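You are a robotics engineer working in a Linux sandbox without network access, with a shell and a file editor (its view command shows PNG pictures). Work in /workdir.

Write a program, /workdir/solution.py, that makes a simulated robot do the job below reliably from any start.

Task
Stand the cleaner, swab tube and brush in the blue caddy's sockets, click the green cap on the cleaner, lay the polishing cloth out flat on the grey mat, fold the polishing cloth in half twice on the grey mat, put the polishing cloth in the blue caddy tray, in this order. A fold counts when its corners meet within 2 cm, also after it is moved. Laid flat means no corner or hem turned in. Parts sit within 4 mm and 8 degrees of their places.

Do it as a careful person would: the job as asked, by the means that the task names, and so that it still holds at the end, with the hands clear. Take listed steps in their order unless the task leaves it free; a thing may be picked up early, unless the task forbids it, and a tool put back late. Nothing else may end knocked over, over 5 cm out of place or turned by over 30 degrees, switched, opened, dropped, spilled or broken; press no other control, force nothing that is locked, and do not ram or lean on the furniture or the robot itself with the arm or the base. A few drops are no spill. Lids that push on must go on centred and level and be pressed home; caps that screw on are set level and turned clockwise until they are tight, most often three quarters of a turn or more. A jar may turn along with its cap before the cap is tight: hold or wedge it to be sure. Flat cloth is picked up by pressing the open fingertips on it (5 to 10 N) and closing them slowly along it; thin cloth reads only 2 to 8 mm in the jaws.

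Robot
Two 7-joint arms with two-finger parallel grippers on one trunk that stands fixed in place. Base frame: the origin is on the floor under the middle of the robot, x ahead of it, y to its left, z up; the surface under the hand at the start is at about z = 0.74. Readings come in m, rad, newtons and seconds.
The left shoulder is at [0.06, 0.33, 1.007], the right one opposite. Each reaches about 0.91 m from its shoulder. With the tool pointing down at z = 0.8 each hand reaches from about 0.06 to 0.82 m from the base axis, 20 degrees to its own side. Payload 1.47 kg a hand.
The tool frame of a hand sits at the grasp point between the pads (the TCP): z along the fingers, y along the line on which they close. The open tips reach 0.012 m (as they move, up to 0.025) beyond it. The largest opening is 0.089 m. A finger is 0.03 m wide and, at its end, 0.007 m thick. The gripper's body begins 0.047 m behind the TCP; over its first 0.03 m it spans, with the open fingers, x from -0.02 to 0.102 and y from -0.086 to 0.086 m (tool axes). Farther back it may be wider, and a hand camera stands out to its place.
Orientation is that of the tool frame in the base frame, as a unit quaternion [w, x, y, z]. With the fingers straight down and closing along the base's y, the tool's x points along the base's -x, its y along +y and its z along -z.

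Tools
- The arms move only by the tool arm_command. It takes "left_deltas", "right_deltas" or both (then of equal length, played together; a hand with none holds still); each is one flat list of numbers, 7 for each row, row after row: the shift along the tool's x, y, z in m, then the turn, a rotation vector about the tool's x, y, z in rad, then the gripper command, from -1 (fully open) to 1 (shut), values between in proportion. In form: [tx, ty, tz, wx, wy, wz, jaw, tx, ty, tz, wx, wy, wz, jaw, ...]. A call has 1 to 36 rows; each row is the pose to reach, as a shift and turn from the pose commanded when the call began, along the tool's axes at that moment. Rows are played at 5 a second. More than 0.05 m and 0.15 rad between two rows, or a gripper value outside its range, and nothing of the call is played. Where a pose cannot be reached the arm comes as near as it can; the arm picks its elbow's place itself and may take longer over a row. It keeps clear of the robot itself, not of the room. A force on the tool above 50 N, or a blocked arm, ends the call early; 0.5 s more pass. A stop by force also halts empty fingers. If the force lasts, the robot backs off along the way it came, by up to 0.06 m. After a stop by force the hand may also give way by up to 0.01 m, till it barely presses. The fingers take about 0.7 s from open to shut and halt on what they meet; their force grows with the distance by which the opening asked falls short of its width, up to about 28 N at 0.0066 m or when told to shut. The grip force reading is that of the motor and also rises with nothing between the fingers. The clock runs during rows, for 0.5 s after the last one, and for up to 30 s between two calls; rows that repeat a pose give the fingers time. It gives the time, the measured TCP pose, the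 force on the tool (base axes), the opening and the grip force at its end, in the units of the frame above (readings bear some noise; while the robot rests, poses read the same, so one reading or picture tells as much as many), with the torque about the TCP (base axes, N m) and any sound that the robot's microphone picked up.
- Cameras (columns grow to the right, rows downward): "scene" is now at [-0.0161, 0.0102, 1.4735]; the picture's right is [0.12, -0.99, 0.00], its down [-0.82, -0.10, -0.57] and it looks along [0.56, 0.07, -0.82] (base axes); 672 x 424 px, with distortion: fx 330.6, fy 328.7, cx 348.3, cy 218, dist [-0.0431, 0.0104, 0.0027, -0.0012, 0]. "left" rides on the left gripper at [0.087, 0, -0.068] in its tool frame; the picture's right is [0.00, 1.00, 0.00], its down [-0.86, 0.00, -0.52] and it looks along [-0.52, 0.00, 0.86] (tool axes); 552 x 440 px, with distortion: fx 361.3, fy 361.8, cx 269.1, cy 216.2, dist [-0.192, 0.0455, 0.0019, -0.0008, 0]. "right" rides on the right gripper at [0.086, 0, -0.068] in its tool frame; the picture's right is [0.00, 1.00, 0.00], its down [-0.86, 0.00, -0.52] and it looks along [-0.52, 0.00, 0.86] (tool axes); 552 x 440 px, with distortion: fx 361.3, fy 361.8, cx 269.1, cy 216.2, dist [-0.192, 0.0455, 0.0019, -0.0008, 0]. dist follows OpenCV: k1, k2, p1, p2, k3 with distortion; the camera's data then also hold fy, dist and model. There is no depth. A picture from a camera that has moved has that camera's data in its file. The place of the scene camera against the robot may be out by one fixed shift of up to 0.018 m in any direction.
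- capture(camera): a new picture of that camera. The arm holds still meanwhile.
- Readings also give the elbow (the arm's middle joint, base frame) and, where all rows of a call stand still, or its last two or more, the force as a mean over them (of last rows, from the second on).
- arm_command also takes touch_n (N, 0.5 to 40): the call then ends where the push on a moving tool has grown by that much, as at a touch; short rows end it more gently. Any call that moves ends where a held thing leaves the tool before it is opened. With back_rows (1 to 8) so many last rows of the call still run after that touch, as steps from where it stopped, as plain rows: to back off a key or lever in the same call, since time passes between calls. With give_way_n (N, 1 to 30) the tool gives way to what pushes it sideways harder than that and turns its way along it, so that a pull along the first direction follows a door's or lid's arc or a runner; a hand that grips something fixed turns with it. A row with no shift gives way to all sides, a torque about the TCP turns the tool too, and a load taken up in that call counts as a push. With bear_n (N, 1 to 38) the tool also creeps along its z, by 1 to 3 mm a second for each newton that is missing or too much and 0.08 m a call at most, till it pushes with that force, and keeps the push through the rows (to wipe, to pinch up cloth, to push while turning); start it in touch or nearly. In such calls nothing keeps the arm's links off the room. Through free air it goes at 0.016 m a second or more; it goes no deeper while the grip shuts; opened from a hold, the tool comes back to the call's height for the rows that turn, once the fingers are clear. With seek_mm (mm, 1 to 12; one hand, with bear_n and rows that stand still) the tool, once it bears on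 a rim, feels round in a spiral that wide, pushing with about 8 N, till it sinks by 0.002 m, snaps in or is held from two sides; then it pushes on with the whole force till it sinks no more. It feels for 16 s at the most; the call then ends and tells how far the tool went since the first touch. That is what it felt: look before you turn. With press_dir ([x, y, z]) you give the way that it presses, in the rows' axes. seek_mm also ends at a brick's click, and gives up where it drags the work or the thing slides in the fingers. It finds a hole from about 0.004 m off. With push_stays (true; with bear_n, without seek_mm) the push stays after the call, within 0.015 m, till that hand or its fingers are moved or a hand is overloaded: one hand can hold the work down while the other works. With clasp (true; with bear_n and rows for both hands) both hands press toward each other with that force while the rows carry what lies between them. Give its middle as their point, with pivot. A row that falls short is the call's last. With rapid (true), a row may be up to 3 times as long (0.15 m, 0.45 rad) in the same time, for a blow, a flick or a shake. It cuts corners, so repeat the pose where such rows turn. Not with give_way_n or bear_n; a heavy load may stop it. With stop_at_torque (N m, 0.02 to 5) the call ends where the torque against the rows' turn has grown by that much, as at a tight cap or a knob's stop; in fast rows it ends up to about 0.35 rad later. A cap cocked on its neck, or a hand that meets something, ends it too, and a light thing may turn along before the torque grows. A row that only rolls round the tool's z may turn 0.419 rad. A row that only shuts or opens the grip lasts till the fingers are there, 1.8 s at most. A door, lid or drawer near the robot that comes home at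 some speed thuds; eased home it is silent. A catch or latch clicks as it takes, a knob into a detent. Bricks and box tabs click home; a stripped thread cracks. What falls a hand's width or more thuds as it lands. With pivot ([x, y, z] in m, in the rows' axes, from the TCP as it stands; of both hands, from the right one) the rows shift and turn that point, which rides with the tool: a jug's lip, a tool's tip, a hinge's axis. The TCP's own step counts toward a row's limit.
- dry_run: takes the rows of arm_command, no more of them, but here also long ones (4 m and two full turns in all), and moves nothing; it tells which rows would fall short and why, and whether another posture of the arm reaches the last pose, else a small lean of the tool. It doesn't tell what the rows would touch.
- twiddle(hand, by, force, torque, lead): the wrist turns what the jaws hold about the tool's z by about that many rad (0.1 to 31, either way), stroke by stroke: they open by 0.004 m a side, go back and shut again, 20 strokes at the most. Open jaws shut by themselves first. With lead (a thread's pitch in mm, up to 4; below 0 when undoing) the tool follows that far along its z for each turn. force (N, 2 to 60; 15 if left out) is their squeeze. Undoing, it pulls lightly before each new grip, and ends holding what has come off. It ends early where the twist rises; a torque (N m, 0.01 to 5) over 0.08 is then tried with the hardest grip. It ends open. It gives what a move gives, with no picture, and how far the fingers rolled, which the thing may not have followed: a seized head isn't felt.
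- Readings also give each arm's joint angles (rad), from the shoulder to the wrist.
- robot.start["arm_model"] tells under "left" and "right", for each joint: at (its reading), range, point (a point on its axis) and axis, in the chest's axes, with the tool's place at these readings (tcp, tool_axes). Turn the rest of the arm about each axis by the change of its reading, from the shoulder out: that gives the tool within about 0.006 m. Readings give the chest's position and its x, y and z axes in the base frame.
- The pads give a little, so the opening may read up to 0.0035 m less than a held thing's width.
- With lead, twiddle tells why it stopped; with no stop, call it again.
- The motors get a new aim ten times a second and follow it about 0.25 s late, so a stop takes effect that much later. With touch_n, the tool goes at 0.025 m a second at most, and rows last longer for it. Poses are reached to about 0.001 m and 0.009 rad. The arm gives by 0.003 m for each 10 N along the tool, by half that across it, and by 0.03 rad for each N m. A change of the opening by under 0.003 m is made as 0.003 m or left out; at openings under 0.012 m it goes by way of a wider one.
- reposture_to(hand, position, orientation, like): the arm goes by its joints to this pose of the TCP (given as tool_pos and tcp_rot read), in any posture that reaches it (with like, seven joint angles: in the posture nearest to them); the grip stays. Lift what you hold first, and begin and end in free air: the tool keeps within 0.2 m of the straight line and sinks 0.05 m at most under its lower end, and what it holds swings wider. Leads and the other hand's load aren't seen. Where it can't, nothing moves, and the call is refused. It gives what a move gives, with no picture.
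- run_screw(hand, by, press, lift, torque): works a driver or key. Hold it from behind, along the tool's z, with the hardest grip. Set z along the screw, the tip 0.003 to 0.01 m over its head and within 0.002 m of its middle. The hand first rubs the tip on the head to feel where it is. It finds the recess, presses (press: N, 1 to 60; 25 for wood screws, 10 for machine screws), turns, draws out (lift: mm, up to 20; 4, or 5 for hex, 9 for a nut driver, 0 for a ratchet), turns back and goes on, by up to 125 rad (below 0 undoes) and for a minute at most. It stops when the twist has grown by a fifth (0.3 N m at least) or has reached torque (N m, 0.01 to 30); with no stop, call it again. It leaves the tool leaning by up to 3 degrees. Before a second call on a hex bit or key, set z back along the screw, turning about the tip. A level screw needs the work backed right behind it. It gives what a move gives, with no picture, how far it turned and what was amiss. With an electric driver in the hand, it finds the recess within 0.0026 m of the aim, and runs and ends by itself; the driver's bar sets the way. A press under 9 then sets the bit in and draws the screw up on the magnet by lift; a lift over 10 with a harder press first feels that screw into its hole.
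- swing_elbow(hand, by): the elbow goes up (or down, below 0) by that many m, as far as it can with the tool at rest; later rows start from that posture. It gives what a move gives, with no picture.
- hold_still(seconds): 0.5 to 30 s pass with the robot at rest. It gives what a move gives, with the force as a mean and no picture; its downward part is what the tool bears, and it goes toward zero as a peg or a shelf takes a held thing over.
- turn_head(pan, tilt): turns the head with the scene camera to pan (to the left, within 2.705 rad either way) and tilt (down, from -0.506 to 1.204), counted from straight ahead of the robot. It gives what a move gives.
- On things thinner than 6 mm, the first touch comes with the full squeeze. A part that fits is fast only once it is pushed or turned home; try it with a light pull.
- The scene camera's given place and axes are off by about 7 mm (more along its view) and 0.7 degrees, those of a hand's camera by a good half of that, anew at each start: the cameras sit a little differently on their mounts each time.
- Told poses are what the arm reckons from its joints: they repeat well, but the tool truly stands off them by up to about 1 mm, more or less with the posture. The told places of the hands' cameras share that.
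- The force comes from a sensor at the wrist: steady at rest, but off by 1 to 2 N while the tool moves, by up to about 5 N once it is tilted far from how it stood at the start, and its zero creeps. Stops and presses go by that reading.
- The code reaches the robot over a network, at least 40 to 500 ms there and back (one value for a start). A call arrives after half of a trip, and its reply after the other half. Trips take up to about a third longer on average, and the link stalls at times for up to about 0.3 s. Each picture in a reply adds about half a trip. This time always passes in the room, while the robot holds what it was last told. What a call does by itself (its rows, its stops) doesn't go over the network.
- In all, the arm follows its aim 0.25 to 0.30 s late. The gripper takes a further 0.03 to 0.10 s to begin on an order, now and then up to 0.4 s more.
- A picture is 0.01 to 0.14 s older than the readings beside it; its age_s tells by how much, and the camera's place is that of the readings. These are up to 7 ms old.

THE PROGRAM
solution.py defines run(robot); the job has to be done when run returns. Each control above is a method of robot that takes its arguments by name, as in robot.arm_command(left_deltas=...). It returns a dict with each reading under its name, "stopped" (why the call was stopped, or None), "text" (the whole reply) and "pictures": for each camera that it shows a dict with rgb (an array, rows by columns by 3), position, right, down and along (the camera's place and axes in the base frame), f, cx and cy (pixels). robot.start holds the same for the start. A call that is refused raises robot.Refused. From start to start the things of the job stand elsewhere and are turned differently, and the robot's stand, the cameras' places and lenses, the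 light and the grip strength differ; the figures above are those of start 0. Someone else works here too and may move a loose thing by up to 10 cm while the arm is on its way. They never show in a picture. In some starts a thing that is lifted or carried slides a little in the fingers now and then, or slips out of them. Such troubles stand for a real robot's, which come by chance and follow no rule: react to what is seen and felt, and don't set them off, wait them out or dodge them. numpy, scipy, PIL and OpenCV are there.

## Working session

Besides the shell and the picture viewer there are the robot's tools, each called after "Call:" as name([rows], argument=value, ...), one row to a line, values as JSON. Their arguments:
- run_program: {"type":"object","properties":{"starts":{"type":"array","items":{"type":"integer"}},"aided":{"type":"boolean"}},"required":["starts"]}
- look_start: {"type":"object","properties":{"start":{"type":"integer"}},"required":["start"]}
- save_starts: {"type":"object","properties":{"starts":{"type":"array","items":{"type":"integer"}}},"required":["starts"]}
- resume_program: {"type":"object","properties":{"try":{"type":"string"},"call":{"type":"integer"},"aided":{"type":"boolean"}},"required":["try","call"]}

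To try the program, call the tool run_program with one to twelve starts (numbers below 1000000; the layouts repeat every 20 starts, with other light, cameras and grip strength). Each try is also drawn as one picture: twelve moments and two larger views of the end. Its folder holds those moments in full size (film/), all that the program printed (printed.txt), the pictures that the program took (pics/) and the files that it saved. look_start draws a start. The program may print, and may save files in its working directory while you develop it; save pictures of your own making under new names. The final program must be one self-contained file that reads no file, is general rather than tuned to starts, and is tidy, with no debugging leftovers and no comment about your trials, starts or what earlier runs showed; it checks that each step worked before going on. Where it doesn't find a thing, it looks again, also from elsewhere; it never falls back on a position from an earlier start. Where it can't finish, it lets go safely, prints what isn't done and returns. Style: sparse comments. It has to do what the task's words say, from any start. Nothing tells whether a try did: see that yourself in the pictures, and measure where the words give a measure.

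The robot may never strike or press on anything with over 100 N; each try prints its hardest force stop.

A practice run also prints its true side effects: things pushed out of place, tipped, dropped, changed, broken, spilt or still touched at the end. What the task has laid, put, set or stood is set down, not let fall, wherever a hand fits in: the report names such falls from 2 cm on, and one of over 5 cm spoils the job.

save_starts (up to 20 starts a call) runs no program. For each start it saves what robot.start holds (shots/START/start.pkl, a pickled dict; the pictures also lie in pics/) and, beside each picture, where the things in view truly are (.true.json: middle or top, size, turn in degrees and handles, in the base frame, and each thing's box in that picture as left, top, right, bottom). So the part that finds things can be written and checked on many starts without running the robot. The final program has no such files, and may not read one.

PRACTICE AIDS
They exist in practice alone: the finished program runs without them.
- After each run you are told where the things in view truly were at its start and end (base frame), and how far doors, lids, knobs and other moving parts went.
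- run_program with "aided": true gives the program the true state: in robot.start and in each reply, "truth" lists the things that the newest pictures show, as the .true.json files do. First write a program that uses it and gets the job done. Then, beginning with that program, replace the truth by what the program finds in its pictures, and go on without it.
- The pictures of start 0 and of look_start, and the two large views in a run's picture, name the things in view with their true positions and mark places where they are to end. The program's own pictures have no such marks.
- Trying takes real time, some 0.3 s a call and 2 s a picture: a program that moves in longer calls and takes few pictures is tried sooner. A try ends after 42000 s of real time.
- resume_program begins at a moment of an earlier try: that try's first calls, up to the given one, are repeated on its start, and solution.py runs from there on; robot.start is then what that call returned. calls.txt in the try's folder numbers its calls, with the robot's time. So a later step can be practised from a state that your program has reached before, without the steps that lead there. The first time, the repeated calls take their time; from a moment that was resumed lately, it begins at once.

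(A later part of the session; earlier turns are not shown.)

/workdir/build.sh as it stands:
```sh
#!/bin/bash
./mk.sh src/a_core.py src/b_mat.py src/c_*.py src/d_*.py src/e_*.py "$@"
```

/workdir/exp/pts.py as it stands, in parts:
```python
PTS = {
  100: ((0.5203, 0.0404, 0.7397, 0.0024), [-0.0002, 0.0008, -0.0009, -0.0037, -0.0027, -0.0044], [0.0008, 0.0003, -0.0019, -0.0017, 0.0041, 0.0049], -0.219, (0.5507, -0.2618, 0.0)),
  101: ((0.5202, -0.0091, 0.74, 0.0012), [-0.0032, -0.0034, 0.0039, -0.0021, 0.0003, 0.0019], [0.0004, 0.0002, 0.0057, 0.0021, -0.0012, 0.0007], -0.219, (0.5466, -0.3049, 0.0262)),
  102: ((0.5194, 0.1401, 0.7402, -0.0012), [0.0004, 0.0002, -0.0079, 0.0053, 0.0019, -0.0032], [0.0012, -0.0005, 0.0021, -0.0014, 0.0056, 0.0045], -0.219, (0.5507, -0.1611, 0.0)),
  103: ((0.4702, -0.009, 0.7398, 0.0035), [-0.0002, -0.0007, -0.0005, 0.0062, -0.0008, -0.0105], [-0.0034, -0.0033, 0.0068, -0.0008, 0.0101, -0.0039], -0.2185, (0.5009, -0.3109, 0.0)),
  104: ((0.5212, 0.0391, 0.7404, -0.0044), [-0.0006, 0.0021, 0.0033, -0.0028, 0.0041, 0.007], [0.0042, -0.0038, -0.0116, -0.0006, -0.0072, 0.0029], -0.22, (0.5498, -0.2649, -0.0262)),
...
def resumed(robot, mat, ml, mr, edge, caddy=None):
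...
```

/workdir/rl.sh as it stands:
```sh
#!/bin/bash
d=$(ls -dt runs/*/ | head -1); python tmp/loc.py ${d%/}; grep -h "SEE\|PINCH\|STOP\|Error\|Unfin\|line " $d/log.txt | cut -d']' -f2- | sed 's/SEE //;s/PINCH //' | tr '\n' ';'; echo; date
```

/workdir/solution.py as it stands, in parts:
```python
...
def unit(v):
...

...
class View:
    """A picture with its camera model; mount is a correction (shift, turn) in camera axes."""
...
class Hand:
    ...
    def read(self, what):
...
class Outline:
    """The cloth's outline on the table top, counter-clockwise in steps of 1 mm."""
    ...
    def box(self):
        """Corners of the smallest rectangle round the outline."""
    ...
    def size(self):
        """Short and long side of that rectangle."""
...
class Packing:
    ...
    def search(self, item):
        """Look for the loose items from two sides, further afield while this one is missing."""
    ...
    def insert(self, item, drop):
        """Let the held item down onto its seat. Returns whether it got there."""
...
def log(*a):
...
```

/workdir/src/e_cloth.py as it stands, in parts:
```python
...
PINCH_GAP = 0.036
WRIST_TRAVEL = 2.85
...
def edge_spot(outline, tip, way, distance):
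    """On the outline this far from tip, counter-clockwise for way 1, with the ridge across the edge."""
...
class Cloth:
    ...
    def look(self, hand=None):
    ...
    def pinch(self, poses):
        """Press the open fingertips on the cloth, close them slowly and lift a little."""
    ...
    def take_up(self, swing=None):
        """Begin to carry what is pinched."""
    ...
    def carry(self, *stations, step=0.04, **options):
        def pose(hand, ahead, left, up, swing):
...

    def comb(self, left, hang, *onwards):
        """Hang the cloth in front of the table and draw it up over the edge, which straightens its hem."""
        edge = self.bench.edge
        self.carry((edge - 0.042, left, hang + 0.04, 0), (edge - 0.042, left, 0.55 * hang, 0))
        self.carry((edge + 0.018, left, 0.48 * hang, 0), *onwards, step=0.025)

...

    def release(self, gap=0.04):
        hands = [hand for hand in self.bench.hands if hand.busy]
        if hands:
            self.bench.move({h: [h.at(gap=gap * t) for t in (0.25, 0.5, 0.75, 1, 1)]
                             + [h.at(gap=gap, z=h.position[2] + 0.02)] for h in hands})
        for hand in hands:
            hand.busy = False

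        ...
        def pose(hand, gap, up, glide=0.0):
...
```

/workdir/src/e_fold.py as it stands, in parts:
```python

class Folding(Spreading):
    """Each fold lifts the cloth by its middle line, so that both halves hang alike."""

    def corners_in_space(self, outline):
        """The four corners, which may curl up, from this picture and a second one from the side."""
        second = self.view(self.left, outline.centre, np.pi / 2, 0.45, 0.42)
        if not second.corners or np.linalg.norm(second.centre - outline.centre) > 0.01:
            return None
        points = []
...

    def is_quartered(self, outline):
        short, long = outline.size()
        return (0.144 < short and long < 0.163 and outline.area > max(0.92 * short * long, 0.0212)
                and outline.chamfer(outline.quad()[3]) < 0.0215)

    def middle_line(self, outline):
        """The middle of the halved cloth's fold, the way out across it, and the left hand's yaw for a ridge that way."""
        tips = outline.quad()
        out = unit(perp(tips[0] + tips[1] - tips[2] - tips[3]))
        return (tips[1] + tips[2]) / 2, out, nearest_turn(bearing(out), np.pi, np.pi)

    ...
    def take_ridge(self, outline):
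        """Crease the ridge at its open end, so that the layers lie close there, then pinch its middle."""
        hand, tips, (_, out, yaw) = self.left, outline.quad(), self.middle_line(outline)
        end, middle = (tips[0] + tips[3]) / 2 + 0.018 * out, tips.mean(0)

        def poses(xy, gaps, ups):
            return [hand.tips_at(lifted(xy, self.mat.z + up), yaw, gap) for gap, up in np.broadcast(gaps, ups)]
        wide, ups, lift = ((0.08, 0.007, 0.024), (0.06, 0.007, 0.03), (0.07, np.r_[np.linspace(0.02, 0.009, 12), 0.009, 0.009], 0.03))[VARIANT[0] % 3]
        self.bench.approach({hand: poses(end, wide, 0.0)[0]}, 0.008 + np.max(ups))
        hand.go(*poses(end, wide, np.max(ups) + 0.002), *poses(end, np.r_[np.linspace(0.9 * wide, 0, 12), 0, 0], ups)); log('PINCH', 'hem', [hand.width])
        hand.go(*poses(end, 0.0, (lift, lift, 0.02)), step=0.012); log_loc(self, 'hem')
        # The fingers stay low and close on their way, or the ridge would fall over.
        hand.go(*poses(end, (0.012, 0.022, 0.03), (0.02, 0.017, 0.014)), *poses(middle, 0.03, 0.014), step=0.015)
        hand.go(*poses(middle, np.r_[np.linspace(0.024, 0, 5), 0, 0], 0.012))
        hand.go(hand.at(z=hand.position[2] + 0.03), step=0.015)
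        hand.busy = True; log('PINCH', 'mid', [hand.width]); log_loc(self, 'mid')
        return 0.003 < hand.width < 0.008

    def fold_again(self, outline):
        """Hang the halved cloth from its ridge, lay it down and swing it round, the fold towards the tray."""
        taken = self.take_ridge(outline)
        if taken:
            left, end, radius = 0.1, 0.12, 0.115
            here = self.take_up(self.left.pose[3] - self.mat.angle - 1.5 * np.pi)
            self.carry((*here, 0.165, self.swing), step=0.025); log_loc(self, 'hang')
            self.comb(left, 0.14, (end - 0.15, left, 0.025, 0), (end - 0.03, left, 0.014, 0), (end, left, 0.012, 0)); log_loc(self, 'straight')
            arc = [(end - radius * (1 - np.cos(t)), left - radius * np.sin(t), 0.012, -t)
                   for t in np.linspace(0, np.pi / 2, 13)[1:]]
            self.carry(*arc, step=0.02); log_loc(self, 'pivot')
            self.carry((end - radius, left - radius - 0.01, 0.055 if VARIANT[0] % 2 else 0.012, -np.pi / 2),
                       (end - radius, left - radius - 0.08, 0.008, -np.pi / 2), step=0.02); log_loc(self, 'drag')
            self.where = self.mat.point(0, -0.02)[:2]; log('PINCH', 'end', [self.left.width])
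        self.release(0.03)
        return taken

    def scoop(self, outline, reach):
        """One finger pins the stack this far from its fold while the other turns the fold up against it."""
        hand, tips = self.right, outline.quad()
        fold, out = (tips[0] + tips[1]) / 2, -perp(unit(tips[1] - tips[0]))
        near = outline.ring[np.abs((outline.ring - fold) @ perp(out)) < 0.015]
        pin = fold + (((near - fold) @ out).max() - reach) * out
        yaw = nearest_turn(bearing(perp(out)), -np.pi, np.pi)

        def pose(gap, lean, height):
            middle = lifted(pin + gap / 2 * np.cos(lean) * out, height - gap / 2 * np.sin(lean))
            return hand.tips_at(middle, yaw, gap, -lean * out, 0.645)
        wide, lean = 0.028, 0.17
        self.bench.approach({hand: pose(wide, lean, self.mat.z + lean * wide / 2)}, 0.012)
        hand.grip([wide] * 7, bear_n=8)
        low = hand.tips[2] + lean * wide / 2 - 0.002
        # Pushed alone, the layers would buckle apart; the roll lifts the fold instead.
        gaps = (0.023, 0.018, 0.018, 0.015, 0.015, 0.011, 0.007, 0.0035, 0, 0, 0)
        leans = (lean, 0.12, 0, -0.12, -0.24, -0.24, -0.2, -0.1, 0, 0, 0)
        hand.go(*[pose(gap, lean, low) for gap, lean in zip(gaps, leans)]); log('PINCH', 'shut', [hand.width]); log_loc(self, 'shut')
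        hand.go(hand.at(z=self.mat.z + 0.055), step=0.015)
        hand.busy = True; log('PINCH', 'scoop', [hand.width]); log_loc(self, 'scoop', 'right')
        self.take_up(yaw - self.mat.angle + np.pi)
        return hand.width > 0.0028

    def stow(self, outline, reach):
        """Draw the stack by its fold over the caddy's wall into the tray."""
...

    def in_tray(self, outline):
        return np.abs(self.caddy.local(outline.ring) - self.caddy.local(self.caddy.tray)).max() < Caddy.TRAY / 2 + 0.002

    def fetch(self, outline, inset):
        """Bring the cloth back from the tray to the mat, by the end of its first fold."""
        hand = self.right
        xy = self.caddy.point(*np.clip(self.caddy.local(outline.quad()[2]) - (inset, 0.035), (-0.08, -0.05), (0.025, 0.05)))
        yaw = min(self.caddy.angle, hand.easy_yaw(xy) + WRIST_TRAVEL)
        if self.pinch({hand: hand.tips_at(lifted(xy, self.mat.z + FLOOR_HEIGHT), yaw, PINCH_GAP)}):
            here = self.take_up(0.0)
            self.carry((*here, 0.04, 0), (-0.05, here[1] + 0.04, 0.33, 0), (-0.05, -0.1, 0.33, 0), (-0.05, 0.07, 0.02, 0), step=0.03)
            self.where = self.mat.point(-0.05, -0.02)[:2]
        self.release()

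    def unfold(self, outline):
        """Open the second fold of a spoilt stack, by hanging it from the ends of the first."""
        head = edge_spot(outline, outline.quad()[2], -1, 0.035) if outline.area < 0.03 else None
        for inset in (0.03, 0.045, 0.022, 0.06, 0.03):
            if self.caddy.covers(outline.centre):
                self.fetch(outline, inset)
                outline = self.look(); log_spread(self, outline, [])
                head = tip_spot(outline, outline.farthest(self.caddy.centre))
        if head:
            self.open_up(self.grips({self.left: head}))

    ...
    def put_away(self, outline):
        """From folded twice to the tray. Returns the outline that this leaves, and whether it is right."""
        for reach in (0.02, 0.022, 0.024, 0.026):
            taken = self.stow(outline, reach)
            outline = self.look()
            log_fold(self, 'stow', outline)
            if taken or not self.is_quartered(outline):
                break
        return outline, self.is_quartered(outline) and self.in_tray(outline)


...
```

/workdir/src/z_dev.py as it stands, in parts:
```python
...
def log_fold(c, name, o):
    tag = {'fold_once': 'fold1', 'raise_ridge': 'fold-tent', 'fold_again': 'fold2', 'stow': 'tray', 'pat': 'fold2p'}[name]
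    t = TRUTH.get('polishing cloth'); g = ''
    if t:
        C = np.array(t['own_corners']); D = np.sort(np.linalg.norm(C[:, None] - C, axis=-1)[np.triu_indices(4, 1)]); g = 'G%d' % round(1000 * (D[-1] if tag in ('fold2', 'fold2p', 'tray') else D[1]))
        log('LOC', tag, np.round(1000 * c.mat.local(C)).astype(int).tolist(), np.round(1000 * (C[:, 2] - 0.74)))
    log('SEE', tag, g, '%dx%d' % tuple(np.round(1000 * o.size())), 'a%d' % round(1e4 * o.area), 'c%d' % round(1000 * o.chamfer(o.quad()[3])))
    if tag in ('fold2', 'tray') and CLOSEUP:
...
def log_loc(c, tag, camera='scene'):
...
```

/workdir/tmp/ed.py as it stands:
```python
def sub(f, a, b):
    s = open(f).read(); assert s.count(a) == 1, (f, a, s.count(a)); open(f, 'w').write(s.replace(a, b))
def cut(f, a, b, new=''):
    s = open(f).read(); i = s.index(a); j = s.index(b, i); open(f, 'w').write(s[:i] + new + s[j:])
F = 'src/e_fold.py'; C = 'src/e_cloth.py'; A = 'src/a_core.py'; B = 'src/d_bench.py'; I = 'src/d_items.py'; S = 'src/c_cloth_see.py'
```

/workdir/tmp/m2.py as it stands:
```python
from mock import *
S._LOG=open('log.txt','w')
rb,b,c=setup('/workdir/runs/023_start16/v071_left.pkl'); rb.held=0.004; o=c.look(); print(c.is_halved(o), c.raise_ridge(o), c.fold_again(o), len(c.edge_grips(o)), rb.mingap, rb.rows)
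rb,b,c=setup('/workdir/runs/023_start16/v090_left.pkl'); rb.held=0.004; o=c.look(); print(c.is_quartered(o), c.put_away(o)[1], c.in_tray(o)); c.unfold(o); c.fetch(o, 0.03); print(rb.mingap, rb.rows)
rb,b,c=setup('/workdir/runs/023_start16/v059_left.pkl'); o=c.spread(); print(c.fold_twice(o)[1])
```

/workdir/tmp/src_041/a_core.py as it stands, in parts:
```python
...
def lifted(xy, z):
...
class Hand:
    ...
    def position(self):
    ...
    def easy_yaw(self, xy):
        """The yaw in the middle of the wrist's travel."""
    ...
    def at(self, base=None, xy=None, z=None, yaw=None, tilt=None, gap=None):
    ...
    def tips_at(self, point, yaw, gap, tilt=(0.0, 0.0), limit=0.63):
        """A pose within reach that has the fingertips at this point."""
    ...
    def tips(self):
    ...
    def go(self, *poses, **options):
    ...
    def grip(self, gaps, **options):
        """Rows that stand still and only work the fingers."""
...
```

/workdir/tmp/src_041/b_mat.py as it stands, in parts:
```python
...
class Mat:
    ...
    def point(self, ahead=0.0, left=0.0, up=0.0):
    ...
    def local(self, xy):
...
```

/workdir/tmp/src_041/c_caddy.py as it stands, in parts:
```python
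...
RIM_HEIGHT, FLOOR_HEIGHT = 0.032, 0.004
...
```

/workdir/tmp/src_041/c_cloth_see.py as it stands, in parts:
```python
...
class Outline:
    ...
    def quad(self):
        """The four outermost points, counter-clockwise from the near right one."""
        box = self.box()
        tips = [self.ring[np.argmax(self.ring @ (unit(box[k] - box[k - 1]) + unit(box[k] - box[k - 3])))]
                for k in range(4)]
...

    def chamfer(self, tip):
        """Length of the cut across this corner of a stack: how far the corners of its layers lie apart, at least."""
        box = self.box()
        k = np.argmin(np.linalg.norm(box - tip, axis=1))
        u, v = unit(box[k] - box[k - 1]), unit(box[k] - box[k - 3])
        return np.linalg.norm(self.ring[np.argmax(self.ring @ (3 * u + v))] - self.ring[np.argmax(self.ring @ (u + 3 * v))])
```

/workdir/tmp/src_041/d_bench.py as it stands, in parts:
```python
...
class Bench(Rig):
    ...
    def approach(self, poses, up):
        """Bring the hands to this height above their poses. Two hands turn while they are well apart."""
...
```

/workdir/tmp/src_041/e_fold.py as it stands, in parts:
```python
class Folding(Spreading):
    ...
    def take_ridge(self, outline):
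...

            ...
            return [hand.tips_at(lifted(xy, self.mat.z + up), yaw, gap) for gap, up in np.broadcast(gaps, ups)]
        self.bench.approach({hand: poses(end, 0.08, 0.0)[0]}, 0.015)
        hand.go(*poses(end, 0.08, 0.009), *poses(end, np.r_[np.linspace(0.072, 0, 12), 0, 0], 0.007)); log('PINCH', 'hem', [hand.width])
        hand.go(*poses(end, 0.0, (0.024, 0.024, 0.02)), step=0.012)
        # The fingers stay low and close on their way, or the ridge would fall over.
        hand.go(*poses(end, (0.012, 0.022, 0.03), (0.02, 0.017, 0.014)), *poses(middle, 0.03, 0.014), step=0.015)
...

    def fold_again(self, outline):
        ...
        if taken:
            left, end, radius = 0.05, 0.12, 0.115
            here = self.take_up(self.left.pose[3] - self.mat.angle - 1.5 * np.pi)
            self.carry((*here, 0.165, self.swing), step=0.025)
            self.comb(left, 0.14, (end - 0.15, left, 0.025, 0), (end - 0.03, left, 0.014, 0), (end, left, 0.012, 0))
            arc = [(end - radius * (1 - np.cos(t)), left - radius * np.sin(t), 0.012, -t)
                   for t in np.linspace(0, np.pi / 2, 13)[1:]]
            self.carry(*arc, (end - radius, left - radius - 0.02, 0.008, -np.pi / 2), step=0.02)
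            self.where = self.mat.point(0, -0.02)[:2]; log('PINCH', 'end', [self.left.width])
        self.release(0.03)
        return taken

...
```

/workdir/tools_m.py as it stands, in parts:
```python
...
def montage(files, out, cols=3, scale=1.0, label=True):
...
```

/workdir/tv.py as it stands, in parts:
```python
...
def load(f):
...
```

View /workdir/tmp/m.png

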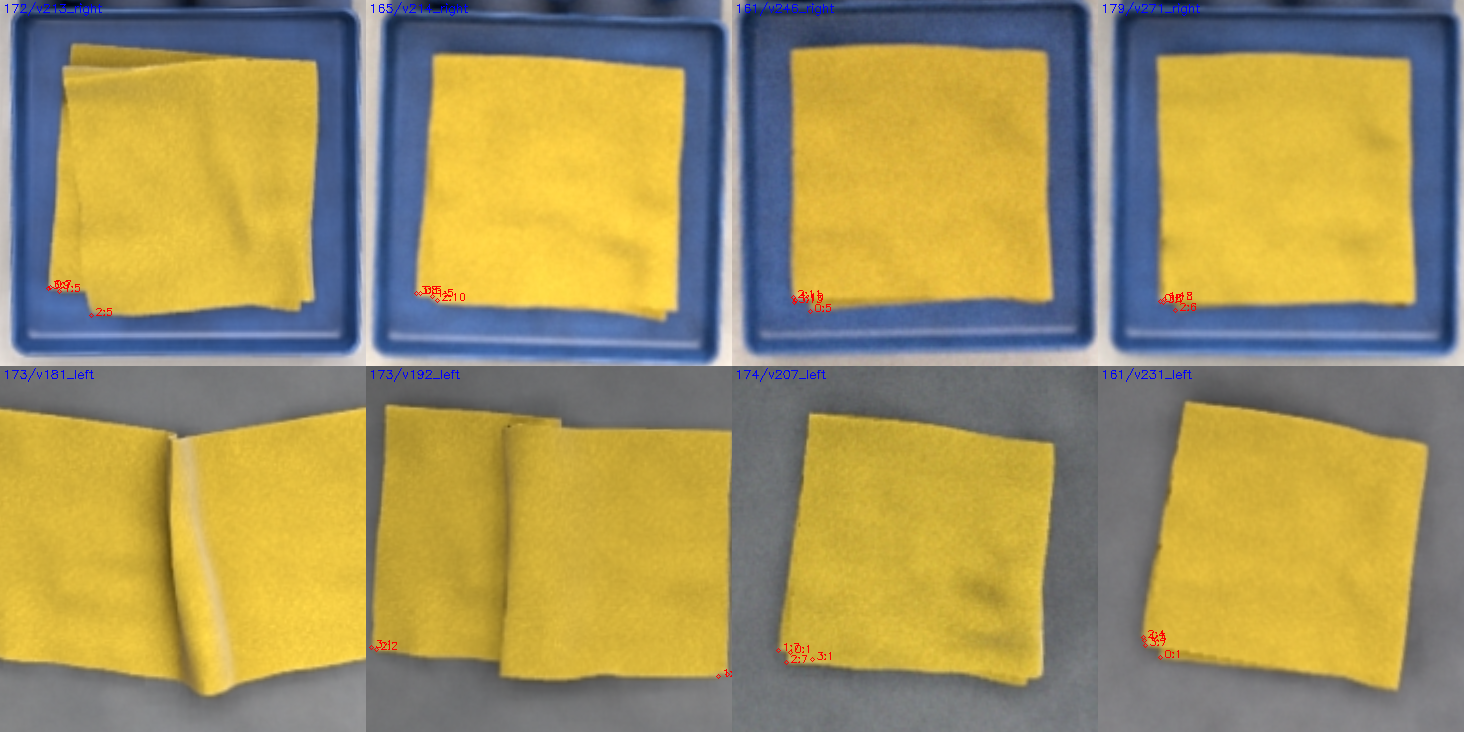

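```bash
cd /workdir && cat > tmp/ch2.py <<'E'
import sys,glob,re,os
sys.path.insert(0,'/workdir'); os.chdir('/workdir/tmp')
import solution as S, tv, numpy as np
rows=[]
for r in sorted(sum([glob.glob('/workdir/runs/%s_*'%k) for k in sys.argv[1:]],[])):
    L=open(r+'/log.txt').read(); z0=float(re.search(r'MAT \[.*?\] (\S+)',L).group(1))
    for n,tag in re.findall(r'\[(\d+)\] SEE (fold2|tray) G',L):
        f=glob.glob(r+'/v%03d_*.pkl'%int(n))[0]; d=tv.load(f); C=np.array(d['truth']['polishing cloth']['own_corners'])
        g=1000*np.linalg.norm(C[:,None,:2]-C[:,:2],axis=-1).max()
        if g>60: continue
        o=S.Outline(S.View(d['pic'],d['mount']),C.mean(0)[:2],z0+0.001); box=o.box(); k=np.argmin(np.linalg.norm(box-C.mean(0)[:2],axis=1))
        u,v=S.unit(box[k]-box[k-1]),S.unit(box[k]-box[k-3])
        cs=[1000*np.linalg.norm(o.ring[np.argmax(o.ring@(s*u+v))]-o.ring[np.argmax(o.ring@(u+s*v))]) for s in (3,4,5,6)]
        rows.append((g,'%s%s g%d c%s %dx%d'%(r[-3:],tag[0],round(g),'/'.join('%d'%round(c) for c in cs),*np.round(1000*o.size()))))
print('; '.join(t for g,t in sorted(rows)))
E
python tmp/ch2.py 034 041 042
```

```text
140t g4 c4/7/7/7 152x152; 121t g6 c7/9/9/10 151x152; 125t g6 c5/6/7/12 151x152; 147t g7 c4/6/6/6 150x150; 137t g7 c9/10/10/16 151x153; 176t g7 c9/10/10/17 152x153; 160t g7 c7/8/13/13 151x153; 177t g7 c7/8/8/9 153x157; 174t g8 c4/5/6/6 150x152; 124t g8 c9/10/10/11 151x153; 115t g8 c4/4/5/10 150x151; 133t g8 c11/11/12/12 150x153; 163t g8 c5/6/8/9 151x151; 116t g9 c5/6/6/6 152x152; 126t g9 c9/10/10/10 151x155; 130t g9 c6/7/7/8 151x152; 127t g9 c4/10/10/11 152x153; 121f g9 c6/8/8/8 152x153; 164t g10 c6/6/7/7 151x153; 127f g10 c3/5/8/9 153x155; 114f g11 c13/13/14/14 152x155; 123f g11 c10/10/11/12 151x156; 179t g11 c13/13/13/14 151x151; 177f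 g11 c13/14/14/15 157x158; 114t g12 c13/13/14/14 152x154; 160f g12 c13/15/16/17 152x155; 176f g12 c13/14/15/16 154x156; 129t g13 c12/13/13/13 150x154; 172f g13 c14/14/16/17 155x156; 115f g13 c10/11/11/14 150x156; 163f g13 c12/13/14/15 149x155; 119t g13 c16/18/18/19 153x156; 161t g13 c15/16/16/17 154x156; 165t g14 c3/15/16/16 150x154; 125f g14 c12/13/13/14 152x154; 118f g14 c11/13/14/15 151x156; 126f g14 c13/13/14/14 152x157; 140f g14 c13/13/14/14 152x155; 119f g14 c16/18/19/19 154x158; 179f g14 c16/17/17/17 150x157; 137f g14 c12/13/13/14 152x154; 165f g14 c12/13/14/15 150x155; 164f g15 c8/10/11/12 151x157; 122t g15 c17/18/18/18 154x156; 124f g16 c8/8/9/9 149x156; 128f g16 c15/16/16/16 150x156; 161f g16 c18/19/20/20 155x156; 133f g17 c16/18/18/18 150x158; 132t g17 c5/6/7/7 151x154; 132f g17 c8/9/9/9 152x156; 130f g19 c13/13/15/15 152x156; 129f g19 c19/19/19/19 151x156; 122f g19 c22/22/22/24 157x157; 116f g20 c4/5/6/7 153x154; 174f g21 c12/13/13/13 151x157; 117f g22 c22/24/24/24 157x158; 123t g22 c24/26/26/36 152x165; 123f g23 c21/24/29/30 152x162; 147f g25 c11/12/12/12 150x152; 120f g28 c26/28/28/29 158x168; 128t g29 c24/25/25/29 149x165; 128f g29 c23/23/23/25 149x163; 172t g30 c33/33/34/34 157x159; 128t g31 c33/33/34/35 158x159; 117f g41 c9/10/10/11 154x168; 118t g42 c43/43/43/43 159x164; 112f g45 c17/18/18/18 145x155; 123t g47 c49/49/50/50 155x165
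```

```bash
cd /workdir
python - <<'E'
exec(open('tmp/ed.py').read())
cut(F, "        wide, ups, lift = (", "        # The fingers stay low", '''        self.bench.approach({hand: poses(end, 0.08, 0.0)[0]}, 0.015)
        hand.go(*poses(end, 0.08, 0.009), *poses(end, np.r_[np.linspace(0.072, 0, 12), 0, 0], 0.007)); log('PINCH', 'hem', [hand.width])
        hand.go(*poses(end, 0.0, (0.024, 0.024, 0.02)), step=0.012)
''')
sub(F, "; log_loc(self, 'mid')", "")
cut(F, "            left, end, radius = 0.1, 0.12, 0.115", "            self.where = self.mat.point(0, -0.02)", '''            left, end, radius = 0.05, 0.12, 0.115
            here = self.take_up(self.left.pose[3] - self.mat.angle - np.pi / 2)
            self.carry((*here, 0.165, self.swing), step=0.025)
            self.comb(left, 0.14, 0.04, (end - 0.15, left, 0.02, 0), (end - 0.03, left, 0.014, 0), (end, left, 0.012, 0)); log_loc(self, 'straight')
            arc = [(end - radius * (1 - np.cos(t)), left - radius * np.sin(t), 0.012, -t)
                   for t in np.linspace(0, np.pi / 2, 13)[1:]]
            self.carry(*arc, (end - radius, left - radius - 0.02, 0.008, -np.pi / 2), step=0.02); log_loc(self, 'pivot')
''')
cut(C, "    def comb(self, left, hang, *onwards):", "    def release(", '''    def comb(self, left, hang, up, *onwards):
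        """Hang the cloth in front of the table and draw it up over the edge, which straightens its hem."""
        edge = self.bench.edge
        self.carry((edge - 0.042, left, hang + 0.04, 0), (edge - 0.042, left, up, 0))
        self.carry((edge + 0.018, left, 0.87 * up, 0), *onwards, step=0.025)

    def lay(self, left, hang, end):
        self.comb(left, hang, 0.55 * hang, (end - 0.15, left, 0.2 * hang, 0), (end - 0.03, left, 0.013, 0), (end, left, 0.004, 0))

''')
cut(S, "    def chamfer(self, tip):", "        box = self.box()\n        k =", '''    def chamfer(self, tip):
        """The ends of the cut across this corner of a stack, which are corners of two of its layers."""
''')
sub(S, "        return np.linalg.norm(self.ring[np.argmax(self.ring @ (3 * u + v))] - self.ring[np.argmax(self.ring @ (u + 3 * v))])", "        return [self.ring[np.argmax(self.ring @ way)] for way in (4 * u + v, u + 4 * v)]")
cut(F, "    def is_quartered(self, outline):", "    def middle_line", '''    def corner_gap(self, outline):
        """How far the corners of the folded stack are seen to lie apart."""
        return np.linalg.norm(np.subtract(*outline.chamfer(outline.quad()[OPEN_K])))

    def is_quartered(self, outline):
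        short, long = outline.size()
        return (0.144 < short and long < 0.163 and outline.area > max(0.92 * short * long, 0.0212)
                and self.corner_gap(outline) < 0.0205)

''')
sub(F, "class Folding(Spreading):", "OPEN_K = 2\nclass Folding(Spreading):")
sub(F, "    def in_tray(self, outline):", '''    def realign(self, outline):
        """Stroke a top layer that has slipped towards the fold back to the corner of the stack."""
        hand = self.right
        slipped, corner = sorted(outline.chamfer(outline.quad()[OPEN_K]), key=lambda xy: xy @ self.mat.left)
        start = slipped + 0.03 * unit(outline.centre - corner)
        first, last = (hand.tips_at(lifted(xy, self.mat.z + 0.01), self.tray_yaw(start), 0.0, limit=0.645)
                       for xy in (start, start + corner - slipped))
        self.bench.approach({hand: first}, 0.006)
        hand.grip([0.0] * 10, bear_n=4)
        low = hand.position[2] + 0.0006
        hand.go(hand.at(first, z=low), hand.at(last, z=low), hand.at(last, z=low), step=0.004); log('PINCH', 'stroke', hand.read('force'), hand.tips[2])
        hand.go(hand.at(z=low + 0.008), *[hand.at(z=low + up, gap=0.015) for up in (0.01, 0.01, 0.04)])

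    def tray_yaw(self, xy):
        """Over the tray the camera has to face the robot, away from what stands in the sockets."""
        return min(self.caddy.angle, self.right.easy_yaw(xy) + WRIST_TRAVEL)

    def in_tray(self, outline):''')
cut(F, "        xy = self.caddy.point(*np.clip(", "            here = self.take_up(0.0)", '''        xy = self.caddy.point(*np.clip(self.caddy.local(outline.quad()[3]) + (inset, -0.035), (-0.08, -0.05), (0.025, 0.05)))
        if self.pinch({hand: hand.tips_at(lifted(xy, self.mat.z + FLOOR_HEIGHT), self.tray_yaw(xy), PINCH_GAP)}):
''')
sub(F, "edge_spot(outline, outline.quad()[2], -1, 0.035)", "edge_spot(outline, outline.quad()[3], 1, 0.035)")
sub(F, "        return outline, self.is_quartered(outline) and self.in_tray(outline)", '''        for _ in range(2):
            if self.in_tray(outline) and 0.0205 <= self.corner_gap(outline) < 0.06:
                self.realign(outline)
                outline = self.look(); log_fold(self, 'stow', outline)
        return outline, self.is_quartered(outline) and self.in_tray(outline)''')
Z='src/z_dev.py'
sub(Z, "round(1000 * o.chamfer(o.quad()[3]))", "round(1000 * c.corner_gap(o))")
sub(F, "; log_loc(self, 'shut')", "")
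E
cat exp/h3.py | head -20
cat > exp/k1.py <<'E'
OPEN_K = 3
@guarded
def run(robot):
    c = resumed(robot, *PTS[118]); c.where = c.mat.point(0, -0.02)[:2]
    o = c.look(); log_fold(c, 'fold_again', o)
    h = c.right; t = o.quad()[3]; s = t + np.array([0.03, -0.055]); e = s + np.array([-0.012, -0.024])
    P = lambda xy, up: h.tips_at(lifted(xy, c.mat.z + up), -np.pi, 0.0)
    c.bench.approach({h: P(s, 0.006)}, 0.006); h.grip([0.0] * 10, bear_n=4); low = h.position[2] + 0.0006
    h.go(h.at(P(e, 0), z=low), step=0.004); h.go(h.at(z=low + 0.04))
    o = c.look(); log_fold(c, 'fold_again', o)
    c.stow(o, 0.02); o = c.look(); log_fold(c, 'stow', o)
    for _ in range(2):
        if c.corner_gap(o) > 0.016:
            c.realign(o); o = c.look(); log_fold(c, 'stow', o)
E
./build.sh src/z_dev.py; (cd tmp; python m2.py); ./build.sh src/z_dev.py exp/pts.py exp/k1.py
```

```text
SCOOP_ERR = -0.004
@guarded
def run(robot):
    c, o = begin(robot, 118); c.put_away(o)
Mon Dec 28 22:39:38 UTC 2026
True True True 1 0.33732984270952027 155
True False False
0.18599544747372365 348
False
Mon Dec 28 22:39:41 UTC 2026
```

Call:
resume_program(try="034_start118", call=186, aided=true)

```text
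start 118: the program ran to its end; ended at 623 s after 30 calls; force stops 0; side effects: none; picture: runs/043_start118/film.png
truly, at the start (base frame, m): screen cleaner middle [0.438, -0.236, 0.791], turned 112.0 degrees; swab tube middle [0.461, -0.131, 0.779], turned 27.0 degrees; dust brush middle [0.444, -0.293, 0.79], turned -79.0 degrees; cleaner cap middle [0.457, -0.349, 0.754], turned -131.0 degrees; polishing cloth middle [0.703, 0.346, 0.756], its own corners [[0.658, 0.314, 0.741], [0.714, 0.262, 0.747], [0.808, 0.425, 0.741], [0.655, 0.374, 0.741]], 27% lying open; grey mat top [0.62, 0.09, 0.74], turned -90.0 degrees; blue caddy tray top [0.625, -0.215, 0.744], turned -90.0 degrees; cleaning caddy middle [0.653, -0.215, 0.756], turned -90.0 degrees; bench supply middle [0.646, -0.48, 0.81], turned -90.0 degrees; dead battery middle [0.516, 0.488, 0.742], turned -90.0 degrees; red test lead middle [0.48, -0.516, 0.743]; black test lead middle [0.375, -0.516, 0.743]; smartphone cover middle [0.535, 0.57, 0.744], turned -90.0 degrees
truly, at the end (base frame, m): screen cleaner middle [0.75, -0.148, 0.795], turned 12.0 degrees; swab tube middle [0.752, -0.218, 0.783], turned 25.0 degrees; dust brush middle [0.752, -0.28, 0.794], turned 94.0 degrees; cleaner cap middle [0.75, -0.148, 0.837], turned -133.0 degrees; polishing cloth middle [0.631, -0.202, 0.75], its own corners [[0.569, -0.125, 0.746], [0.604, -0.121, 0.745], [0.586, -0.121, 0.756], [0.55, -0.146, 0.745]], 28% lying open; grey mat top [0.62, 0.09, 0.74], turned -90.0 degrees; blue caddy tray top [0.623, -0.216, 0.744], turned -89.0 degrees; dead battery middle [0.516, 0.488, 0.742], turned -90.0 degrees; smartphone cover middle [0.535, 0.57, 0.744], turned -90.0 degrees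; cleaning caddy middle [0.651, -0.216, 0.756], turned -89.0 degrees; coil plate middle [0.655, 0.57, 0.743], turned -90.0 degrees; bench supply middle [0.646, -0.48, 0.81], turned -90.0 degrees
```

```bash
cd /workdir && ./rl.sh; d=$(ls -dt runs/*/ | head -1); grep LOC $d/log.txt | cut -c1-120; python tv.py 5 0.11 0.0007 $(for n in $(grep "SEE fold2\|SEE tray" $d/log.txt | cut -d']' -f1 | tr -d '['); do ls ${d}v$(printf %03d $n)_*.pkl; done)
```

```text
 fold2 G14 151x155 a227 c12; fold2 G14 152x155 a227 c13; shut [0.004]; scoop [0.004]; in [0.004]; tray G43 157x166 a236 c44; stroke [-1.3 -2.3  4.4] 0.7488000979747225; tray G37 153x162 a229 c39; stroke [-1.5 -1.   3.8] 0.7486006369146534; tray G60 160x173 a244 c58;
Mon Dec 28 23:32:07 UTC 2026
[2] LOC fold2 [[-69, 20], [-66, 22], [-71, 13], [-73, 10]] [3. 5. 6. 1.]
[8] LOC fold2 [[-89, -7], [-85, -5], [-89, -16], [-90, -18]] [3. 5. 6. 1.]
[13] LOC scoop [[-90, -9], [-87, -7], [-102, -38], [-92, -20]] [3. 5. 2. 1.]
[15] LOC in [[-69, -231], [-67, -231], [-91, -266], [-71, -236]] [7. 9. 5. 5.]
[18] LOC tray [[-69, -231], [-67, -230], [-91, -266], [-71, -236]] [7. 9. 5. 5.]
[24] LOC tray [[-59, -219], [-43, -211], [-65, -227], [-70, -236]] [ 5.  5. 12.  5.]
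[30] LOC tray [[-51, -215], [-16, -211], [-34, -211], [-70, -236]] [ 6.  5. 16.  5.]
```

View /workdir/tmp/m.png

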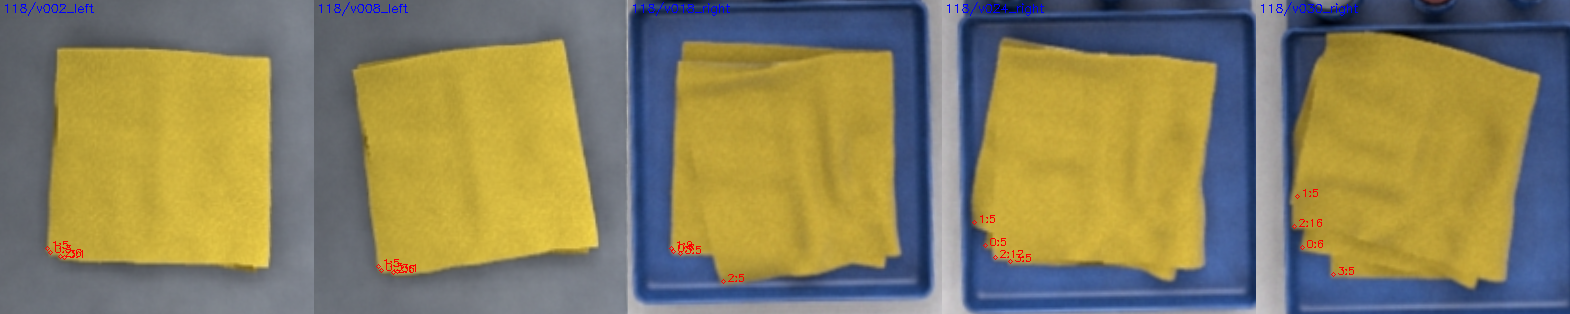

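```bash
cd /workdir && python - <<'E'
from tv import *
fs=['runs/043_start118/v013_right.pkl','runs/043_start118/v015_right.pkl']
montage([cv2.resize(load(f)['pic']['rgb'][:,:,::-1],None,fx=1.2,fy=1.2,interpolation=cv2.INTER_CUBIC) for f in fs],'tmp/m.png',2)
E
grep -A7 "^\[9\]" runs/043_start118/log.txt | cut -c1-150; cat exp/h2.py | cut -c1-200
```

```text
[9]   . l t563 r2710 [ 0.378  0.469  1.02   2.706 -0.002  0.002  0.089] w 0.0888 F [0.2 0.2 0.2]   
[9]   . r t563 r2710 [ 0.619 -0.054  0.779 -2.975 -0.024  0.167  0.028] w 0.0284 F [-0.1  0.5  0. ]   
[10]   . r t566 r2725 [ 0.62  -0.052  0.768 -2.975 -0.025  0.161  0.028] w 0.0287 F [-4.2 -1.9  8.6] {'bear_n': 8}  
[11]   . r t568 r2763 [ 0.618 -0.036  0.77  -2.977  0.013  0.009  0.   ] w 0.004 F [-0.6 -1.5  7.8]   
[11] PINCH shut [0.004]
[12]   . r t570 r2781 [ 0.615 -0.037  0.789 -2.969  0.003  0.006  0.   ] w 0.004 F [ 0.1  0.5 -0.6]   
[12] PINCH scoop [0.004]
[13]   pic right [[0.529, 0.081, 0.743], [0.532, 0.083, 0.745], [0.517, 0.052, 0.742], [0.527, 0.07, 0.741]] 0.25 0.789
[13] LOC scoop [[-90, -9], [-87, -7], [-102, -38], [-92, -20]] [3. 5. 2. 1.]
def shot(c, tag):
    c.left.look(); loc(c, tag, False)
def scoop2(c, outline, reach=0.022, lean=0.17, force=8, dig=0.002, shots=True, margin=0.005, path=None):
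    hand, tips, wide = c.right, outline.quad(), reach + margin
    fold, out = (tips[0] + tips[1]) / 2, -perp(unit(tips[1] - tips[0]))
    near = outline.ring[np.abs((outline.ring - fold) @ perp(out)) < 0.015]
    fold = fold + ((near - fold) @ out).max() * out
    yaw = nearest_turn(bearing(perp(out)), -np.pi, np.pi)
    def pose(gap, up, t=lean):   # up = height of the pin finger's tip
        return hand.tips_at(lifted(fold + (gap / 2 * np.cos(t) - reach) * out, c.mat.z + up - gap / 2 * np.sin(t)), yaw, gap, -t * out, 0.645)
    c.bench.approach({hand: pose(wide, lean * wide / 2)}, 0.012)
    L = c.left
    if shots: V = L.leaned(L.viewpoint(lifted(fold - 0.03 * out, c.mat.z), 0.12, -0.15, 1.1)); L.go(L.at(V, z=V[2] + 0.1), V)
    hand.grip([wide] * 7, bear_n=force)
    low = hand.tips[2] - c.mat.z - dig + lean * wide / 2
    G = path or [(g, -lean * (wide - g), lean) for g in np.r_[np.linspace(wide, 0, 9), 0, 0]]
    for part in ([G[:5], G[5:]] if shots else [G]):
        hand.go(*[pose(g, low + d, t) for g, d, t in part])
        if shots: shot(c, 'closing')
    log('PINCH', 'shut', [hand.width])
    hand.go(hand.at(z=c.mat.z + 0.05), step=0.015)
    hand.busy = True; log('PINCH', 'scoop', [hand.width])
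    if shots: shot(c, 'lifted')
    c.take_up(yaw - c.mat.angle + np.pi)
def into(c, reach=0.022):
    ahead, left = c.mat.local(c.caddy.tray)
    c.carry((ahead, left + 0.16, 0.075, 0), (ahead, left + 0.06, 0.075, 0), (ahead, left, 0.045, 0), (ahead, left - 0.085 + reach, 0.014, 0), step=0.025)
    c.where = c.caddy.tray; log('PINCH', 'in', [c.right.width]); c.release(0.034); o = c.look(); log_fold(c, 'stow', o)
```

View /workdir/tmp/m.png

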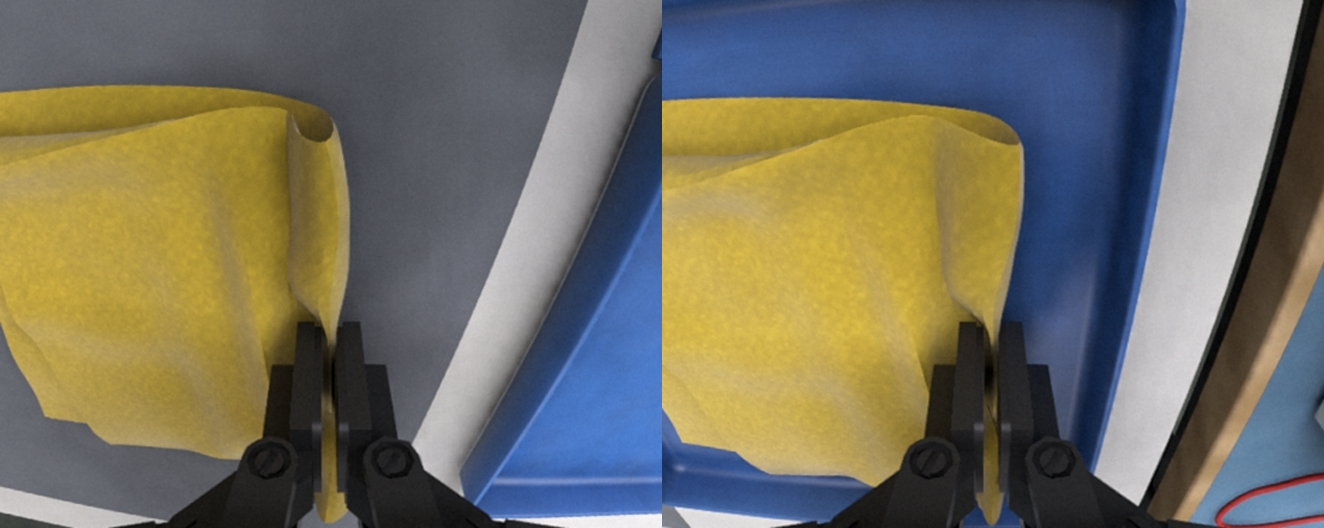

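```bash
cd /workdir
cat > exp/k2.py <<'E'
OPEN_K = 3
def slide(c, o):
    h = c.right; t = o.quad()[3]; s = t + np.array([0.03, -0.055]); e = s + np.array([-0.012, -0.024])
    P = lambda xy, up: h.tips_at(lifted(xy, c.mat.z + up), -np.pi, 0.0)
    c.bench.approach({h: P(s, 0.006)}, 0.006); h.grip([0.0] * 10, bear_n=4); low = h.position[2] + 0.0006
    h.go(h.at(P(e, 0), z=low), step=0.004); h.go(h.at(z=low + 0.04))
    o = c.look(); log_fold(c, 'fold_again', o); return o
def hang(c):
    here = c.mat.local(c.right.tips); c.carry((*here, 0.17, c.swing), step=0.025); log_loc(c, 'hang', 'right'); log('PINCH', 'hang', [c.right.width])
def high_in(c):
    ahead, left = c.mat.local(c.caddy.tray)
    c.carry((ahead, left + 0.12, 0.155, 0), (ahead, left + 0.06, 0.115, 0), (ahead, left, 0.075, 0), (ahead, left - 0.04, 0.04, 0), (ahead, left - 0.063, 0.014, 0), step=0.02)
    c.where = c.caddy.tray; log_loc(c, 'in', 'right'); c.release(0.034); o = c.look(); log_fold(c, 'stow', o)
def relay(c):
    left, end, radius = 0.05, 0.12, 0.115
    c.take_up(c.swing - np.pi / 2)
    c.comb(left, 0.14, 0.04, (end - 0.15, left, 0.02, 0), (end - 0.03, left, 0.014, 0), (end, left, 0.012, 0)); log_loc(c, 'straight')
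    arc = [(end - radius * (1 - np.cos(t)), left - radius * np.sin(t), 0.012, -t) for t in np.linspace(0, np.pi / 2, 13)[1:]]
    c.carry(*arc, (end - radius, left - radius - 0.02, 0.008, -np.pi / 2), step=0.02)
    c.where = c.mat.point(0, -0.02)[:2]; c.release(0.03); o = c.look(); log_fold(c, 'fold_again', o); return o
@guarded
def run(robot):
    c = resumed(robot, *PTS[118]); c.where = c.mat.point(0, -0.02)[:2]
    o = slide(c, c.look())
    for _ in range(2):
        c.scoop(o, 0.02); hang(c); o = relay(c)
    c.scoop(o, 0.02); hang(c); high_in(c)
E
./build.sh src/z_dev.py exp/pts.py exp/k2.py; cat > tmp/lc.py <<'E'
import sys,re,ast,glob,os,numpy as np
d=sorted(glob.glob('/workdir/runs/*'),key=os.path.getmtime)[-1]
for l in open(d+'/log.txt'):
    m=re.match(r'\[(\d+)\] LOC (\S+) (\[\[.*\]\]) \[(.*)\]',l)
    if m:
        P=np.array(ast.literal_eval(m.group(3))); print(m.group(1),m.group(2),str((P-P[0]).tolist()[1:]).replace(' ',''),'z',' '.join(m.group(4).replace('.','').split()))
    elif re.search('SEE|PINCH|STOP|Error|Unfin|line ',l): print('   ',l.split('] ',1)[-1].strip().replace('SEE ','').replace('PINCH ',''),end=';')
E
```

```text
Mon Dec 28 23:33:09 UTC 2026
```

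Call:
resume_program(try="034_start118", call=186, aided=true)

```text
start 118: the program ran to its end; ended at 666 s after 48 calls; force stops 0; side effects: none; picture: runs/044_start118/film.png
truly, at the start (base frame, m): screen cleaner middle [0.438, -0.236, 0.791], turned 112.0 degrees; swab tube middle [0.461, -0.131, 0.779], turned 27.0 degrees; dust brush middle [0.444, -0.293, 0.79], turned -79.0 degrees; cleaner cap middle [0.457, -0.349, 0.754], turned -131.0 degrees; polishing cloth middle [0.703, 0.346, 0.756], its own corners [[0.658, 0.314, 0.741], [0.714, 0.262, 0.747], [0.808, 0.425, 0.741], [0.655, 0.374, 0.741]], 27% lying open; grey mat top [0.62, 0.09, 0.74], turned -90.0 degrees; blue caddy tray top [0.625, -0.215, 0.744], turned -90.0 degrees; cleaning caddy middle [0.653, -0.215, 0.756], turned -90.0 degrees; bench supply middle [0.646, -0.48, 0.81], turned -90.0 degrees; dead battery middle [0.516, 0.488, 0.742], turned -90.0 degrees; red test lead middle [0.48, -0.516, 0.743]; black test lead middle [0.375, -0.516, 0.743]; smartphone cover middle [0.535, 0.57, 0.744], turned -90.0 degrees
truly, at the end (base frame, m): screen cleaner middle [0.75, -0.148, 0.795], turned 12.0 degrees; swab tube middle [0.751, -0.218, 0.783], turned 25.0 degrees; dust brush middle [0.752, -0.28, 0.794], turned 94.0 degrees; cleaner cap middle [0.75, -0.148, 0.837], turned -133.0 degrees; polishing cloth middle [0.618, -0.218, 0.748], its own corners [[0.555, -0.139, 0.747], [0.559, -0.138, 0.749], [0.526, -0.179, 0.745], [0.561, -0.144, 0.745]], 29% lying open; grey mat top [0.62, 0.09, 0.74], turned -90.0 degrees; blue caddy tray top [0.623, -0.217, 0.744], turned -89.0 degrees; dead battery middle [0.516, 0.488, 0.742], turned -90.0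 degrees; smartphone cover middle [0.535, 0.57, 0.744], turned -90.0 degrees; cleaning caddy middle [0.651, -0.216, 0.756], turned -89.0 degrees; bench supply middle [0.646, -0.48, 0.81], turned -90.0 degrees; coil plate middle [0.655, 0.57, 0.743], turned -90.0 degrees
```

```bash
cd /workdir && python tmp/lc.py
```

```text
8 fold2 [[4,2],[-1,-11],[-1,-11]] z 3 5 6 1
    fold2 G14 152x155 a229 c17;    shut [0.004];    scoop [0.004];13 scoop [[3,2],[-13,-33],[-2,-10]] z 3 5 2 1
15 hang [[5,2],[-28,-4],[2,-14]] z 21 21 65 29
    hang [0.004];18 straight [[-3,2],[29,-33],[7,-1]] z 3 4 1 1
22 fold2 [[2,3],[-28,-31],[0,-9]] z 2 4 1 1
    fold2 G45 160x174 a243 c47;    shut [0.0043];    scoop [0.004];27 scoop [[2,2],[-28,-31],[-1,-9]] z 2 4 1 1
29 hang [[11,17],[-32,24],[13,-16]] z 25 23 64 31
    hang [0.004];32 straight [[-2,5],[10,-19],[7,6]] z 3 4 2 1
36 fold2 [[4,3],[-18,-12],[6,-7]] z 2 4 2 1
    fold2 G27 155x165 a236 c28;    shut [0.004];    scoop [0.004];41 scoop [[5,2],[-24,-26],[6,-6]] z 3 5 1 1
43 hang [[11,8],[-28,2],[10,-22]] z 25 23 70 31
    hang [0.004];45 in [[4,1],[-29,-40],[6,-5]] z 7 9 5 5
48 tray [[4,1],[-29,-40],[6,-5]] z 7 9 5 5
    tray G53 163x174 a242 c54;
```

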